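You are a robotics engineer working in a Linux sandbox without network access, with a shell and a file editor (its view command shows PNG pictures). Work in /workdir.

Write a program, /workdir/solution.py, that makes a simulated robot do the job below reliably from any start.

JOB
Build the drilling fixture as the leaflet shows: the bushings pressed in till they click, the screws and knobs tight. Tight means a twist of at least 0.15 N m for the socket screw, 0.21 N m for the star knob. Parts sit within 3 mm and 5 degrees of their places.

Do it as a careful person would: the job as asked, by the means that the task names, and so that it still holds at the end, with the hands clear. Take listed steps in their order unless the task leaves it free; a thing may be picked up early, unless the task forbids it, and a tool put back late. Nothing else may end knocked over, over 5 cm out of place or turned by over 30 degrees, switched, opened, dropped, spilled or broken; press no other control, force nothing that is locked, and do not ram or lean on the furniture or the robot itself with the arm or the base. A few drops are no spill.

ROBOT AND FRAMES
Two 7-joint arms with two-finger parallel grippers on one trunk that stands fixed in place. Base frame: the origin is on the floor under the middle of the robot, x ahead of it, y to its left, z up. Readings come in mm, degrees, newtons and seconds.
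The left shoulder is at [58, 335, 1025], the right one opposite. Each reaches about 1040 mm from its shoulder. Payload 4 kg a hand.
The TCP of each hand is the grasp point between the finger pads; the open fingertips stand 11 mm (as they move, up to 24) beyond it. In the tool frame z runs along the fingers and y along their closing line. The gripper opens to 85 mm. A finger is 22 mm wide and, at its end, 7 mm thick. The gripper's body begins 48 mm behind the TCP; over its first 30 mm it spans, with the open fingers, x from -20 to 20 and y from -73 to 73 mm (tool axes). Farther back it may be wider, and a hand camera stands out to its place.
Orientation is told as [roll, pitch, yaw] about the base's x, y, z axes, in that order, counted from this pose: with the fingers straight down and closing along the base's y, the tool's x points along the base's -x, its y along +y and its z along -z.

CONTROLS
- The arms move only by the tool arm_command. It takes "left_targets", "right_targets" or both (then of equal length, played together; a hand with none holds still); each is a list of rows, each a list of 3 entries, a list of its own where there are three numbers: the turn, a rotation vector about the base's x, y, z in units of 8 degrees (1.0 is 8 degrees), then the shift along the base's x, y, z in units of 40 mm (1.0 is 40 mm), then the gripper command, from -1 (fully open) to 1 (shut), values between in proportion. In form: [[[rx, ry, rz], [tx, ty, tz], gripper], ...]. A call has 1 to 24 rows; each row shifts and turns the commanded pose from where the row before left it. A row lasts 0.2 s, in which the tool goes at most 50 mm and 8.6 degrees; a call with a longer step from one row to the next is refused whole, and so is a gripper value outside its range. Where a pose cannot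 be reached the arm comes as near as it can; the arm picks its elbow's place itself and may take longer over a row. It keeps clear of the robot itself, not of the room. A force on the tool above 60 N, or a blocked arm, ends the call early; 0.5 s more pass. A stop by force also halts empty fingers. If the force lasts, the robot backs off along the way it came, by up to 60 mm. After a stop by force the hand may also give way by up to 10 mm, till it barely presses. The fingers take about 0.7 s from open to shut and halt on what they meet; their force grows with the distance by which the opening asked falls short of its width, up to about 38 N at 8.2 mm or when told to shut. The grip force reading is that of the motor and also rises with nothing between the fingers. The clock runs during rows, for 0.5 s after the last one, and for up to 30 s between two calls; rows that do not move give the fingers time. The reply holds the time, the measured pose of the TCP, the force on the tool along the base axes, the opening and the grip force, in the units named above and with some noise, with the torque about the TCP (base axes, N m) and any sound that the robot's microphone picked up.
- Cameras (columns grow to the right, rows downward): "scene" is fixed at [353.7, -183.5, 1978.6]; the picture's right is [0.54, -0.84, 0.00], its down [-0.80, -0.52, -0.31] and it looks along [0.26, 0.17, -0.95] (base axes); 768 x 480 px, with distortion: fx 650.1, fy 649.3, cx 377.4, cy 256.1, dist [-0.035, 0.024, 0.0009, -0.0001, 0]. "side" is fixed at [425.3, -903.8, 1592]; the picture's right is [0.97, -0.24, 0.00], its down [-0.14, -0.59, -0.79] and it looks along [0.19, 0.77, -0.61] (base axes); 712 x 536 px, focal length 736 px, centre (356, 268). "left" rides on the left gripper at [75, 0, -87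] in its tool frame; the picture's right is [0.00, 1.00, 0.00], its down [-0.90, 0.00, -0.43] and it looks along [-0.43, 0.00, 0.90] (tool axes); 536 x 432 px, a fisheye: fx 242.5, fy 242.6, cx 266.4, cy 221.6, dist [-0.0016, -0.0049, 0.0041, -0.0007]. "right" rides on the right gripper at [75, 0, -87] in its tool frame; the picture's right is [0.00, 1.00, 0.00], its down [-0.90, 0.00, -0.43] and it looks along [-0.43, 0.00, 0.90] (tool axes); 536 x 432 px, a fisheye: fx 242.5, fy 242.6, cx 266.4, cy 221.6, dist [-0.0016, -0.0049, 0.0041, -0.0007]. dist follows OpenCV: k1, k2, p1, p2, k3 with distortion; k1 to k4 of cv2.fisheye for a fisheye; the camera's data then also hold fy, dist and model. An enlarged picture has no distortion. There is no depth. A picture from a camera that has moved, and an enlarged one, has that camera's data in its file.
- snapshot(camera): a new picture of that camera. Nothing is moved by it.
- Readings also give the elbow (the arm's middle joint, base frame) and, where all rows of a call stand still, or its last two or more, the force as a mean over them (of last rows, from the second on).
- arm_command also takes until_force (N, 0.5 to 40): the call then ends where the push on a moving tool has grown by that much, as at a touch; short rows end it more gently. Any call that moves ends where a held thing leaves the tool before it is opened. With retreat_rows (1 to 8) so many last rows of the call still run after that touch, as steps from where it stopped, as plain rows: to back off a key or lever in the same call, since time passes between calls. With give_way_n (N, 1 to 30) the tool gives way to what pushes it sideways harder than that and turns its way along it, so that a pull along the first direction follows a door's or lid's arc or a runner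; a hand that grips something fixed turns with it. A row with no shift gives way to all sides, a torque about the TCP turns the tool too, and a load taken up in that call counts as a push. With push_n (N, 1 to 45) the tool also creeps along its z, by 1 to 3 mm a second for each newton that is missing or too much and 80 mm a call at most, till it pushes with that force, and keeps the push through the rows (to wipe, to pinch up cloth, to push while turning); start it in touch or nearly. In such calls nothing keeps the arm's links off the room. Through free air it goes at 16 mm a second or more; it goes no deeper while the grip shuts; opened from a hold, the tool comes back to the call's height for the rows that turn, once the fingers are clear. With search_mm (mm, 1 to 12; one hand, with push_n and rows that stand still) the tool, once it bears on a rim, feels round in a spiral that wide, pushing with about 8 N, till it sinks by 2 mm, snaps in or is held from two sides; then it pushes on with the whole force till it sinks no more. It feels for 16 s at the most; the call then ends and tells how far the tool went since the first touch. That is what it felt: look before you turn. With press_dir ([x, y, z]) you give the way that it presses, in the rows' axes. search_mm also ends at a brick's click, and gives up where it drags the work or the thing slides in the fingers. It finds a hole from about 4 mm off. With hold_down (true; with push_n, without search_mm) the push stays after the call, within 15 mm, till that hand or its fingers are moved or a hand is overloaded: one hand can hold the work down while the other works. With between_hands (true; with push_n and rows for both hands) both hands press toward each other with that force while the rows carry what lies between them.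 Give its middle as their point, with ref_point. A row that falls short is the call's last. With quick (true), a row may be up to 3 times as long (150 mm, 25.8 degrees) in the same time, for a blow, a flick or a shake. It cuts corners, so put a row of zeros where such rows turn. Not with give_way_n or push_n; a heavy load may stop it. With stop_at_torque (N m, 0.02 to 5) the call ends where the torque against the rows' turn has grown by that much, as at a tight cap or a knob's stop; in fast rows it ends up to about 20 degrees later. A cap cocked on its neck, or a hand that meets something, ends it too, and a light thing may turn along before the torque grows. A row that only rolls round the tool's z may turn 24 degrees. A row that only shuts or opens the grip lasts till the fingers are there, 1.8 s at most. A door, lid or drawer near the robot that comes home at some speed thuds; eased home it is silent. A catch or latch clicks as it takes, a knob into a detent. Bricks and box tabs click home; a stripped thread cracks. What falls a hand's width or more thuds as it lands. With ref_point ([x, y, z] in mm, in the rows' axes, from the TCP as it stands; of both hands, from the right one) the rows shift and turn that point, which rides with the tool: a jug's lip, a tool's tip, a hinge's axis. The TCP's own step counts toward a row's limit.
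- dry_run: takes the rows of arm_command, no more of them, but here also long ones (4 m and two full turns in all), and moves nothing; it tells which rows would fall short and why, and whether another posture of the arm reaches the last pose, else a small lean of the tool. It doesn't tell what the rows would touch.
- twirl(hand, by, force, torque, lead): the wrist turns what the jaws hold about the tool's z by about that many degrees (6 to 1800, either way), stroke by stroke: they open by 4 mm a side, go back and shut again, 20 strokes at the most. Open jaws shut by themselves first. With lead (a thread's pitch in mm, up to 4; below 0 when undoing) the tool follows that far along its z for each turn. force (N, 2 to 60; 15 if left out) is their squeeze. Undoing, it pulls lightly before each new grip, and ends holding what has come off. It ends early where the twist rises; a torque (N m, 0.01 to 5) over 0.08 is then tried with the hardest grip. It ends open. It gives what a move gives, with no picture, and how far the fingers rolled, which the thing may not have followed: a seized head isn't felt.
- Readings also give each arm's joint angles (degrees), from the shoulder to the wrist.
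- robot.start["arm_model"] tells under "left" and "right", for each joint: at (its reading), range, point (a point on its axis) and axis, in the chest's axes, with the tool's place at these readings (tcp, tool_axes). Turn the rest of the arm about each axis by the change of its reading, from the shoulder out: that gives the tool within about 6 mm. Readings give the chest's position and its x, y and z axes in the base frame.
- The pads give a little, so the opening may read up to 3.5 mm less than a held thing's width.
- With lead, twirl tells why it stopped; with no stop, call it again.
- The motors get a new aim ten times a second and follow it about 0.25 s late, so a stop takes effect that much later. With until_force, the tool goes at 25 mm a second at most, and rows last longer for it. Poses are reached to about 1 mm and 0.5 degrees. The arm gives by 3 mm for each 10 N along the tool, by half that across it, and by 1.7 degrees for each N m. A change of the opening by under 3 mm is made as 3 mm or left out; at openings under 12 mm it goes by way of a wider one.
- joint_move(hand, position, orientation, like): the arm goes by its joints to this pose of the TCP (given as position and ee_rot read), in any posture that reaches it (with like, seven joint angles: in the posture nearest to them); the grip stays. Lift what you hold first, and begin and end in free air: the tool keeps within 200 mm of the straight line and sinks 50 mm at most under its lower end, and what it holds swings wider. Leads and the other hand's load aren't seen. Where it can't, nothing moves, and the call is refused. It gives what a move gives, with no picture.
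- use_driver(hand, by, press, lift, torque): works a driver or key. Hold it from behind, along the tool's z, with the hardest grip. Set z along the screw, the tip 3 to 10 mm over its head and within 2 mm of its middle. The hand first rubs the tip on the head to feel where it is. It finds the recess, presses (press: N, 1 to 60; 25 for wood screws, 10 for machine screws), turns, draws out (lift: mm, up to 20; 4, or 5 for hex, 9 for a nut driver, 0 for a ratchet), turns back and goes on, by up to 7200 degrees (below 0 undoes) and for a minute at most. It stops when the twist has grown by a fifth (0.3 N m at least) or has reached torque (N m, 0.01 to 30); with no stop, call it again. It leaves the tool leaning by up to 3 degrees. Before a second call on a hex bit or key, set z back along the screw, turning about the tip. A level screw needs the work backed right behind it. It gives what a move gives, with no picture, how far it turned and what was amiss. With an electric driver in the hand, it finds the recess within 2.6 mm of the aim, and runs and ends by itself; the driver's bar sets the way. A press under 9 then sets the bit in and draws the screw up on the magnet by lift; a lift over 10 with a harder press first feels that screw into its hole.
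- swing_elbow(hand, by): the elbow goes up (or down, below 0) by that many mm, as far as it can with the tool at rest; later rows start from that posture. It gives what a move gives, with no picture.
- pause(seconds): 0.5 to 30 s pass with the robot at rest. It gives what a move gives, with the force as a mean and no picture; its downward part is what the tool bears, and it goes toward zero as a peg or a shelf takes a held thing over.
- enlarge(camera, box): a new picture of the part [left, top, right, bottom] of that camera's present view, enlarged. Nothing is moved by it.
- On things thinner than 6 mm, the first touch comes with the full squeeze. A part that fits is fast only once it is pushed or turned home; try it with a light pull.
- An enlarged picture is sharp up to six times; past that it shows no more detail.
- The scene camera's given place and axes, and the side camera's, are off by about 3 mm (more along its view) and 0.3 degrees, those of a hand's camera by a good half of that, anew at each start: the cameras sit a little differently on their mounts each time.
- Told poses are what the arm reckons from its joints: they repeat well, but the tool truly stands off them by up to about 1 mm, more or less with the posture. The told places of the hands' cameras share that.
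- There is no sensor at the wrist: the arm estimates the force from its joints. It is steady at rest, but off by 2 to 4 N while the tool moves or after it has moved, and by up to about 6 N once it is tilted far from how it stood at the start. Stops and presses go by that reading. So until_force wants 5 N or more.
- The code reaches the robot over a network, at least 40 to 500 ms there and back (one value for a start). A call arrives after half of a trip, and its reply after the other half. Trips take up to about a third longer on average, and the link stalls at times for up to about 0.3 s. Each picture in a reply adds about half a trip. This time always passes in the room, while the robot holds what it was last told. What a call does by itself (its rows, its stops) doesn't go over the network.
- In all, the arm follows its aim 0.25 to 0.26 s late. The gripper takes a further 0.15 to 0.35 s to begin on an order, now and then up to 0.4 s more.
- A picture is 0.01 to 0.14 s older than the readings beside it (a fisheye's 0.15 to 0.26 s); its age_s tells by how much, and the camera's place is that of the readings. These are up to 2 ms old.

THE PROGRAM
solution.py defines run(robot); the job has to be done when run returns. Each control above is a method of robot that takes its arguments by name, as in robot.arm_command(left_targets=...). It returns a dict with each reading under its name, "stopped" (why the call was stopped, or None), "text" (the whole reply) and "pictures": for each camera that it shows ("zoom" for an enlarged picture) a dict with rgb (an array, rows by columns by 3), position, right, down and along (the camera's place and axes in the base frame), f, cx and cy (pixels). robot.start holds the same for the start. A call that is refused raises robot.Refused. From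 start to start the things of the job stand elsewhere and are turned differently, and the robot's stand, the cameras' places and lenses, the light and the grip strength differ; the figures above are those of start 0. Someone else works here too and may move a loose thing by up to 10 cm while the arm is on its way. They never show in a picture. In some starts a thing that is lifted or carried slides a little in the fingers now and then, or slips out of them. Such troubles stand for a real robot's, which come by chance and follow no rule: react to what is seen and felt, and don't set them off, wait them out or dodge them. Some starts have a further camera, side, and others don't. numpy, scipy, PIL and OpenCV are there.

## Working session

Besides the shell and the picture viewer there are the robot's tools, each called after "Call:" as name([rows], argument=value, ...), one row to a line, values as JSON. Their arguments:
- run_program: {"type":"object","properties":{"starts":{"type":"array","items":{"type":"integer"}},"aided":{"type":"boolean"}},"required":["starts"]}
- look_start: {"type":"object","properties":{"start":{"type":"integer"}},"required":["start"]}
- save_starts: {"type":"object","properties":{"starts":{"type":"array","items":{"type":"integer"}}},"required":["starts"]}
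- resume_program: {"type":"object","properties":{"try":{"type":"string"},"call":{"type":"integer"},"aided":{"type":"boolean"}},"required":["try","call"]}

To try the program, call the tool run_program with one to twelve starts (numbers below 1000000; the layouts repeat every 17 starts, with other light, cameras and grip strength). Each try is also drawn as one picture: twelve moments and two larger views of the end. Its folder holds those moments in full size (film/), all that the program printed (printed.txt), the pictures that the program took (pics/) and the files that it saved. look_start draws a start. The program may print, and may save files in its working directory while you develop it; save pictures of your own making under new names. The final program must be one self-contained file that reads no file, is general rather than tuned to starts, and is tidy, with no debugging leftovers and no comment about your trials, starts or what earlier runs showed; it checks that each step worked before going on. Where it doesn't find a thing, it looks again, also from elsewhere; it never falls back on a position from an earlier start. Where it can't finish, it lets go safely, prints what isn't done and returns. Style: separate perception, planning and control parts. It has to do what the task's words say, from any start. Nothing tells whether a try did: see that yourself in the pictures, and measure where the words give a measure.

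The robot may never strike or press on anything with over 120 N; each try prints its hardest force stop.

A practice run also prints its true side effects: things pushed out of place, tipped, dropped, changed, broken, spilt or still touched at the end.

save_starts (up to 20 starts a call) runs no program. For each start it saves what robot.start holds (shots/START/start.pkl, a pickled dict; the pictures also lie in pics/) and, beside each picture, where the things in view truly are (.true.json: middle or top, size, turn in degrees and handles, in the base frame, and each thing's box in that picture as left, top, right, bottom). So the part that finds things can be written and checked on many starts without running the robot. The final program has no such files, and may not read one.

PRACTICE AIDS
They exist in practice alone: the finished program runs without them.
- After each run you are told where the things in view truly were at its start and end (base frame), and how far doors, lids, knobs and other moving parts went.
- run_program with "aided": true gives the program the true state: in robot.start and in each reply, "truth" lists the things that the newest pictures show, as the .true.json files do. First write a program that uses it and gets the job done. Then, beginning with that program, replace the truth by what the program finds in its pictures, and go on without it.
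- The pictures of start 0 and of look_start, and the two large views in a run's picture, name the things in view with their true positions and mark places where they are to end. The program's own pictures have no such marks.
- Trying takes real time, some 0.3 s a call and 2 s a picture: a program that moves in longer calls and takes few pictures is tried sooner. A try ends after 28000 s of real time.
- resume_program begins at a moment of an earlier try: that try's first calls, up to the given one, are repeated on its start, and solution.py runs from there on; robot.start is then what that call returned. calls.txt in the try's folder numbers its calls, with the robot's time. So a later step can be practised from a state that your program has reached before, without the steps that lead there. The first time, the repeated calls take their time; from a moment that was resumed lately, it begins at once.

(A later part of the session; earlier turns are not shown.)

Call:
run_program(starts=[112,113,116,36,230,233,240])

```text
start 112: the program ran to its end; ended at 1995 s after 1336 calls; force stops 0; side effects: none; picture: runs/024_start112/film.png
truly, at the start (base frame, mm): bushing bridge middle [612.0, 192.0, 756.0], turned 58.0 degrees; fixture fence middle [715.0, 32.0, 767.0], turned 0.0 degrees; stop pin middle [747.0, -345.0, 773.0], turned -90.0 degrees; socket screw middle [570.0, -110.0, 754.0], turned -109.0 degrees; socket screw middle [623.0, -421.0, 754.0], turned 168.0 degrees; star knob middle [834.0, 258.0, 753.0], turned 155.0 degrees; star knob middle [906.0, -23.0, 755.0], turned 104.0 degrees; red drill bushing middle [705.0, -345.0, 770.0], turned -90.0 degrees; yellow drill bushing middle [610.0, -345.0, 770.0], turned -90.0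 degrees; green drill bushing middle [657.0, -345.0, 770.0], turned -90.0 degrees; t-handle hex key middle [760.0, -435.0, 812.0], turned -90.0 degrees; fixture parts board middle [715.0, -150.0, 769.0], turned -90.0 degrees; drilling fixture base middle [725.0, -150.0, 777.0], turned -90.0 degrees
truly, at the end (base frame, mm): bushing bridge middle [708.0, -151.0, 796.0], turned -90.0 degrees; fixture fence middle [777.0, -151.0, 778.0], turned 90.0 degrees; stop pin middle [747.0, -345.0, 773.0], turned -90.0 degrees; socket screw middle [589.0, 35.0, 754.0], turned -4.0 degrees; socket screw middle [623.0, -421.0, 754.0], turned 168.0 degrees; star knob middle [776.0, -81.0, 818.0], turned -75.0 degrees; star knob middle [906.0, -23.0, 755.0], turned 104.0 degrees; red drill bushing middle [707.0, -113.0, 802.0], turned -132.0 degrees; yellow drill bushing middle [609.0, -345.0, 770.0], turned -78.0 degrees; green drill bushing middle [657.0, -345.0, 770.0], turned -90.0 degrees
[111] INJECT bridge [669.  25. 842.]
[112] Setback: the bridge is not between the fingers.
[158] Setback: the fingers cannot get at the bridge.
[214] Setback: the fingers missed the bridge.
[262] Setback: the fingers cannot get at the bridge.
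[316] INJECT bridge [675.  67. 816.]
[317] Setback: the bridge is not between the fingers.
[366] Setback: the fingers missed the bridge.
[413] Setback: the fingers cannot get at the bridge.
[464] INJECT bridge [687.  -7. 829.]
[465] Setback: the bridge is not between the fingers.
[515] Setback: the left hand finds no place to look from.
[637] INJECT fence [666. 225. 789.]
[638] Setback: the fence is not between the fingers.
[767] INJECT red bushing [ 705. -346.  797.]
[768] Setback: the red bushing is not between the fingers.
[939] INJECT fence [604. 107. 824.]
[940] Setback: the fence is not between the fingers.
[995] INJECT fence [607.  94. 837.]
[996] Setback: the fence is not between the fingers.
[1043] INJECT fence [598. 113. 794.]
[1044] Setback: the fence is not between the fingers.
[1158] INJECT star knob [815. 213. 791.]
[1159] Setback: the star knob is not between the fingers.
[1336] Not done: left screw, right screw, yellow bushing, green bushing, left knob, right knob, stop pin.
[1336] real 2610 cpu 667 sim 1992 MB 417

start 113: the program ran to its end; ended at 1032 s after 786 calls; force stops 0; side effects: none; picture: runs/024_start113/film.png
truly, at the start (base frame, mm): bushing bridge middle [867.0, -137.0, 756.0], turned -91.0 degrees; fixture fence middle [715.0, 32.0, 767.0], turned 0.0 degrees; stop pin middle [747.0, -345.0, 773.0], turned -90.0 degrees; socket screw middle [604.0, -419.0, 754.0], turned -34.0 degrees; socket screw middle [620.0, -199.0, 754.0], turned -137.0 degrees; star knob middle [705.0, 170.0, 762.0], turned 10.0 degrees; star knob middle [669.0, 264.0, 753.0], turned 71.0 degrees; red drill bushing middle [705.0, -345.0, 770.0], turned -90.0 degrees; yellow drill bushing middle [610.0, -345.0, 770.0], turned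 -90.0 degrees; green drill bushing middle [657.0, -345.0, 770.0], turned -90.0 degrees; t-handle hex key middle [760.0, -435.0, 812.0], turned -90.0 degrees
truly, at the end (base frame, mm): bushing bridge middle [867.0, -137.0, 756.0], turned -91.0 degrees; fixture fence middle [715.0, 32.0, 767.0], turned 0.0 degrees; stop pin middle [747.0, -345.0, 773.0], turned -90.0 degrees; socket screw middle [604.0, -419.0, 754.0], turned -34.0 degrees; socket screw middle [661.0, -455.0, 754.0], turned -95.0 degrees; star knob middle [705.0, 170.0, 762.0], turned 10.0 degrees; star knob middle [669.0, 264.0, 753.0], turned 71.0 degrees; red drill bushing middle [705.0, -345.0, 770.0], turned -90.0 degrees; yellow drill bushing middle [610.0, -345.0, 770.0], turned -90.0 degrees; green drill bushing middle [657.0, -345.0, 770.0], turned -90.0 degrees
[99] Setback: the bridge is not where it was seen.
[221] Setback: the fingers cannot get at the bridge.
[266] Setback: the fingers cannot get at the bridge.
[307] Setback: the fingers cannot get at the bridge.
[349] Setback: the fingers cannot get at the bridge.
[390] Setback: the fingers cannot get at the bridge.
[432] Setback: the fingers cannot get at the bridge.
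[473] Setback: the fingers cannot get at the bridge.
[514] Setback: the fingers cannot get at the bridge.
[555] Setback: the fingers cannot get at the bridge.
[597] Setback: the fingers cannot get at the bridge.
[638] Setback: the fingers cannot get at the bridge.
[679] Setback: the fingers cannot get at the bridge.
[720] Setback: the fingers cannot get at the bridge.
[763] Setback: the fingers cannot get at the bridge.
[763] Giving up: the fingers cannot get at the bridge.
[786] Not done: bridge, left screw, right screw, red bushing, yellow bushing, green bushing, fence, left knob, right knob, stop pin.
[786] real 1347 cpu 248 sim 1032 MB 425

start 116: the program ran to its end; ended at 904 s after 687 calls; force stops 0; side effects: none; picture: runs/024_start116/film.png
truly, at the start (base frame, mm): bushing bridge middle [717.0, 464.0, 752.0], turned 152.0 degrees; fixture fence middle [715.0, 232.0, 767.0], turned 0.0 degrees; stop pin middle [747.0, -145.0, 773.0], turned -90.0 degrees; socket screw middle [718.0, -109.0, 754.0], turned -87.0 degrees; socket screw middle [851.0, -57.0, 754.0], turned -178.0 degrees; star knob middle [507.0, 70.0, 756.0], turned -87.0 degrees; star knob middle [581.0, 148.0, 762.0], turned -117.0 degrees; red drill bushing middle [705.0, -145.0, 770.0], turned -90.0 degrees; yellow drill bushing middle [610.0, -145.0, 770.0], turned -90.0 degrees; green drill bushing middle [657.0, -145.0, 770.0], turned -90.0 degrees; t-handle hex key middle [760.0, -235.0, 812.0], turned -90.0 degrees
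truly, at the end (base frame, mm): bushing bridge middle [592.0, -259.0, 756.0], turned -151.0 degrees; fixture fence middle [715.0, 232.0, 767.0], turned 0.0 degrees; stop pin middle [747.0, -145.0, 773.0], turned -90.0 degrees; socket screw middle [718.0, -109.0, 754.0], turned -87.0 degrees; socket screw middle [851.0, -57.0, 754.0], turned -178.0 degrees; star knob middle [507.0, 70.0, 756.0], turned -87.0 degrees; star knob middle [581.0, 148.0, 762.0], turned -117.0 degrees; red drill bushing middle [705.0, -145.0, 770.0], turned -90.0 degrees; yellow drill bushing middle [610.0, -145.0, 770.0], turned -90.0 degrees; green drill bushing middle [657.0, -145.0, 770.0], turned -90.0 degrees; hinge box middle [610.0, -585.0, 748.0], turned -6.0 degrees
[102] INJECT bridge [717. 463. 780.]
[103] Setback: the bridge is not between the fingers.
[152] INJECT bridge [714. 317. 816.]
[153] Setback: the bridge is not between the fingers.
[211] INJECT bridge [707. 134. 812.]
[212] Setback: the bridge is not between the fingers.
[315] Setback: the fingers cannot get at the bridge.
[348] Setback: the fingers cannot get at the bridge.
[382] Setback: the fingers cannot get at the bridge.
[415] Setback: the fingers cannot get at the bridge.
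[449] Setback: the fingers cannot get at the bridge.
[482] Setback: the fingers cannot get at the bridge.
[516] Setback: the fingers cannot get at the bridge.
[549] Setback: the fingers cannot get at the bridge.
[583] Setback: the fingers cannot get at the bridge.
[616] Setback: the fingers cannot get at the bridge.
[650] Setback: the fingers cannot get at the bridge.
[684] Setback: the fingers cannot get at the bridge.
[685] Giving up: the fingers cannot get at the bridge.
[687] Not done: bridge, left screw, right screw, red bushing, yellow bushing, green bushing, fence, left knob, right knob, stop pin.
[687] real 1277 cpu 246 sim 904 MB 428

start 36: the program ran to its end; ended at 1710 s after 1295 calls; force stops 0; side effects: none; picture: runs/024_start36/film.png
truly, at the start (base frame, mm): bushing bridge middle [613.0, 281.0, 754.0], turned -140.0 degrees; fixture fence middle [715.0, 82.0, 767.0], turned 0.0 degrees; stop pin middle [747.0, -295.0, 773.0], turned -90.0 degrees; socket screw middle [618.0, -388.0, 754.0], turned -165.0 degrees; socket screw middle [619.0, -168.0, 754.0], turned 144.0 degrees; star knob middle [555.0, 23.0, 762.0], turned -76.0 degrees; star knob middle [793.0, 246.0, 762.0], turned -56.0 degrees; red drill bushing middle [705.0, -295.0, 770.0], turned -90.0 degrees; yellow drill bushing middle [610.0, -295.0, 770.0], turned -90.0 degrees; green drill bushing middle [657.0, -295.0, 770.0], turned -90.0 degrees; drilling fixture base middle [725.0, -100.0, 777.0], turned -90.0 degrees; fixture parts board middle [715.0, -100.0, 769.0], turned -90.0 degrees; t-handle hex key middle [760.0, -385.0, 812.0], turned -90.0 degrees
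truly, at the end (base frame, mm): bushing bridge middle [707.0, -98.0, 796.0], turned -90.0 degrees; fixture fence middle [777.0, -99.0, 778.0], turned -90.0 degrees; stop pin middle [747.0, -295.0, 773.0], turned -90.0 degrees; socket screw middle [618.0, -388.0, 754.0], turned -165.0 degrees; socket screw middle [672.0, -405.0, 754.0], turned 36.0 degrees; star knob middle [586.0, 126.0, 762.0], turned -54.0 degrees; star knob middle [777.0, -28.0, 809.0], turned -75.0 degrees; red drill bushing middle [707.0, -60.0, 802.0], turned -97.0 degrees; yellow drill bushing middle [610.0, -295.0, 770.0], turned -90.0 degrees; green drill bushing middle [657.0, -295.0, 770.0], turned -90.0 degrees
[97] INJECT bridge [658.  89. 803.]
[98] Setback: the bridge is not between the fingers.
[154] INJECT bridge [657.  72. 816.]
[155] Setback: the bridge is not between the fingers.
[206] INJECT bridge [692. -51. 816.]
[207] Setback: the bridge is not between the fingers.
[410] INJECT star knob [591. 156. 797.]
[411] Setback: the star knob is not between the fingers.
[548] INJECT red bushing [ 706. -296.  797.]
[549] Setback: the red bushing is not between the fingers.
[690] INJECT fence [713.  62. 823.]
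[691] Setback: the fence is not between the fingers.
[846] INJECT fence [634. 162. 837.]
[847] Setback: the fence is not between the fingers.
[897] INJECT fence [602. 198. 837.]
[898] Setback: the fence is not between the fingers.
[996] INJECT fence [722.  42. 823.]
[997] Setback: the fence is not between the fingers.
[1295] Not done: left screw, right screw, yellow bushing, green bushing, left knob, right knob, stop pin.
[1295] real 2265 cpu 462 sim 1707 MB 429

start 230: the program ran to its end; ended at 1888 s after 1161 calls; force stops 0; side effects: none; picture: runs/024_start230/film.png
truly, at the start (base frame, mm): bushing bridge middle [655.0, 201.0, 756.0], turned -107.0 degrees; fixture fence middle [715.0, 32.0, 767.0], turned 0.0 degrees; stop pin middle [747.0, -345.0, 773.0], turned -90.0 degrees; socket screw middle [584.0, -228.0, 754.0], turned 158.0 degrees; socket screw middle [856.0, -71.0, 754.0], turned -95.0 degrees; star knob middle [796.0, 247.0, 753.0], turned -166.0 degrees; star knob middle [558.0, -2.0, 762.0], turned -120.0 degrees; red drill bushing middle [705.0, -345.0, 770.0], turned -90.0 degrees; yellow drill bushing middle [610.0, -345.0, 770.0], turned -90.0 degrees; green drill bushing middle [657.0, -345.0, 770.0], turned -90.0 degrees; t-handle hex key middle [760.0, -435.0, 812.0], turned -90.0 degrees; fixture parts board middle [715.0, -150.0, 769.0], turned -90.0 degrees; drilling fixture base middle [725.0, -150.0, 777.0], turned -90.0 degrees
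truly, at the end (base frame, mm): bushing bridge middle [705.0, -150.0, 796.0], turned -90.0 degrees; fixture fence middle [775.0, -150.0, 778.0], turned -90.0 degrees; stop pin middle [747.0, -345.0, 773.0], turned -90.0 degrees; socket screw middle [650.0, -434.0, 754.0], turned 87.0 degrees; socket screw middle [856.0, -71.0, 754.0], turned -95.0 degrees; star knob middle [775.0, -81.0, 818.0], turned 165.0 degrees; star knob middle [558.0, -2.0, 762.0], turned -120.0 degrees; red drill bushing middle [705.0, -112.0, 802.0], turned 107.0 degrees; yellow drill bushing middle [610.0, -345.0, 770.0], turned -90.0 degrees; green drill bushing middle [657.0, -345.0, 770.0], turned -90.0 degrees
[108] INJECT bridge [654. 199. 785.]
[109] Setback: the bridge is not between the fingers.
[163] INJECT bridge [678.  37. 804.]
[164] Setback: the bridge is not between the fingers.
[216] INJECT bridge [680.   8. 820.]
[217] Setback: the bridge is not between the fingers.
[462] INJECT red bushing [ 640. -133.  833.]
[463] Setback: the red bushing is not between the fingers.
[646] INJECT fence [715.   5. 823.]
[647] Setback: the fence is not between the fingers.
[695] INJECT fence [708.  29. 782.]
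[696] Setback: the fence is not between the fingers.
[812] INJECT star knob [790. 225. 788.]
[813] Setback: the star knob is not between the fingers.
[1028] Setback: the star knob is no longer where it was.
[1161] Not done: left screw, right screw, yellow bushing, green bushing, left knob, right knob, stop pin.
[1161] real 2099 cpu 378 sim 1880 MB 414

start 233: the program ran to its end; ended at 1690 s after 1235 calls; force stops 0; side effects: none; picture: runs/024_start233/film.png
truly, at the start (base frame, mm): bushing bridge middle [767.0, 255.0, 753.0], turned 123.0 degrees; fixture fence middle [715.0, 32.0, 767.0], turned 0.0 degrees; stop pin middle [747.0, -345.0, 773.0], turned -90.0 degrees; socket screw middle [860.0, -139.0, 754.0], turned -78.0 degrees; socket screw middle [584.0, -315.0, 754.0], turned 146.0 degrees; star knob middle [610.0, -156.0, 762.0], turned -28.0 degrees; star knob middle [548.0, 59.0, 762.0], turned 15.0 degrees; red drill bushing middle [705.0, -345.0, 770.0], turned -90.0 degrees; yellow drill bushing middle [610.0, -345.0, 770.0], turned -90.0 degrees; green drill bushing middle [657.0, -345.0, 770.0], turned -90.0 degrees; t-handle hex key middle [760.0, -435.0, 812.0], turned -90.0 degrees; drilling fixture base middle [725.0, -150.0, 777.0], turned -90.0 degrees; fixture parts board middle [715.0, -150.0, 769.0], turned -90.0 degrees
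truly, at the end (base frame, mm): bushing bridge middle [707.0, -150.0, 796.0], turned -90.0 degrees; fixture fence middle [776.0, -149.0, 778.0], turned 90.0 degrees; stop pin middle [747.0, -345.0, 773.0], turned -90.0 degrees; socket screw middle [861.0, -139.0, 754.0], turned -78.0 degrees; socket screw middle [584.0, -315.0, 754.0], turned 146.0 degrees; star knob middle [632.0, -367.0, 784.0], turned -74.0 degrees; star knob middle [777.0, -80.0, 809.0], turned 96.0 degrees; red drill bushing middle [707.0, -112.0, 802.0], turned -107.0 degrees; yellow drill bushing middle [610.0, -345.0, 770.0], turned -90.0 degrees; green drill bushing middle [657.0, -345.0, 770.0], turned -90.0 degrees
[143] INJECT bridge [641.  33. 803.]
[144] Setback: the bridge is not between the fingers.
[201] INJECT bridge [657. -38. 808.]
[202] Setback: the bridge is not between the fingers.
[256] INJECT bridge [ 692. -120.  815.]
[257] Setback: the bridge is not between the fingers.
[376] INJECT star knob [ 644. -389.  796.]
[377] Setback: the star knob is not between the fingers.
[471] INJECT red bushing [ 705. -345.  807.]
[472] Setback: the red bushing is not between the fingers.
[688] INJECT fence [714. -35. 823.]
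[689] Setback: the fence is not between the fingers.
[741] INJECT fence [718. -38. 827.]
[742] Setback: the fence is not between the fingers.
[794] INJECT fence [724. -35. 806.]
[795] Setback: the fence is not between the fingers.
[857] INJECT fence [721. -44. 825.]
[858] Setback: the fence is not between the fingers.
[906] Setback: the fence is not where it was seen.
[1235] Not done: left screw, right screw, yellow bushing, green bushing, left knob, right knob, stop pin.
[1235] real 2113 cpu 448 sim 1689 MB 398

start 240: the program ran to its end; ended at 1220 s after 844 calls; force stops 0; side effects: none; picture: runs/024_start240/film.png
truly, at the start (base frame, mm): bushing bridge middle [613.0, 281.0, 754.0], turned -140.0 degrees; fixture fence middle [715.0, 82.0, 767.0], turned 0.0 degrees; stop pin middle [747.0, -295.0, 773.0], turned -90.0 degrees; socket screw middle [618.0, -388.0, 754.0], turned -165.0 degrees; socket screw middle [619.0, -168.0, 754.0], turned 144.0 degrees; star knob middle [555.0, 23.0, 762.0], turned -76.0 degrees; star knob middle [793.0, 246.0, 762.0], turned -56.0 degrees; red drill bushing middle [705.0, -295.0, 770.0], turned -90.0 degrees; yellow drill bushing middle [610.0, -295.0, 770.0], turned -90.0 degrees; green drill bushing middle [657.0, -295.0, 770.0], turned -90.0 degrees; t-handle hex key middle [760.0, -385.0, 812.0], turned -90.0 degrees; fixture parts board middle [715.0, -100.0, 769.0], turned -90.0 degrees; drilling fixture base middle [725.0, -100.0, 777.0], turned -90.0 degrees
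truly, at the end (base frame, mm): bushing bridge middle [707.0, -99.0, 796.0], turned -90.0 degrees; fixture fence middle [776.0, -100.0, 778.0], turned -90.0 degrees; stop pin middle [747.0, -295.0, 773.0], turned -90.0 degrees; socket screw middle [618.0, -388.0, 754.0], turned -165.0 degrees; socket screw middle [668.0, -402.0, 754.0], turned 36.0 degrees; star knob middle [571.0, 74.0, 762.0], turned -69.0 degrees; star knob middle [777.0, -29.0, 809.0], turned -75.0 degrees; red drill bushing middle [707.0, -61.0, 802.0], turned -102.0 degrees; yellow drill bushing middle [610.0, -295.0, 770.0], turned -90.0 degrees; green drill bushing middle [657.0, -295.0, 770.0], turned -90.0 degrees
[107] INJECT bridge [630. 209. 796.]
[108] Setback: the bridge is not between the fingers.
[158] INJECT bridge [624. 234. 794.]
[159] Setback: the bridge is not between the fingers.
[212] INJECT bridge [628. 208. 796.]
[213] Setback: the bridge is not between the fingers.
[349] INJECT star knob [574.  89. 795.]
[350] Setback: the star knob is not between the fingers.
[479] INJECT red bushing [ 661. -188.  824.]
[480] Setback: the red bushing is not between the fingers.
[608] INJECT fence [695. -38. 822.]
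[609] Setback: the fence is not between the fingers.
[651] Setback: the fence is no longer where it was.
[844] Not done: left screw, right screw, yellow bushing, green bushing, left knob, right knob, stop pin.
[844] real 1548 cpu 255 sim 1215 MB 417
```

```bash
cd /workdir; ls; wc -l src/*
```

```text
L
__pycache__
build.sh
ed.py
exp
mont.py
pics
runs
shots
solution.py
src
start0
   221 src/a_geometry.py
   257 src/b_parts.py
   376 src/c_perception.py
   533 src/d_planning.py
   231 src/e_control.py
   315 src/f_lookout.py
   348 src/g_job.py
  2281 total
```

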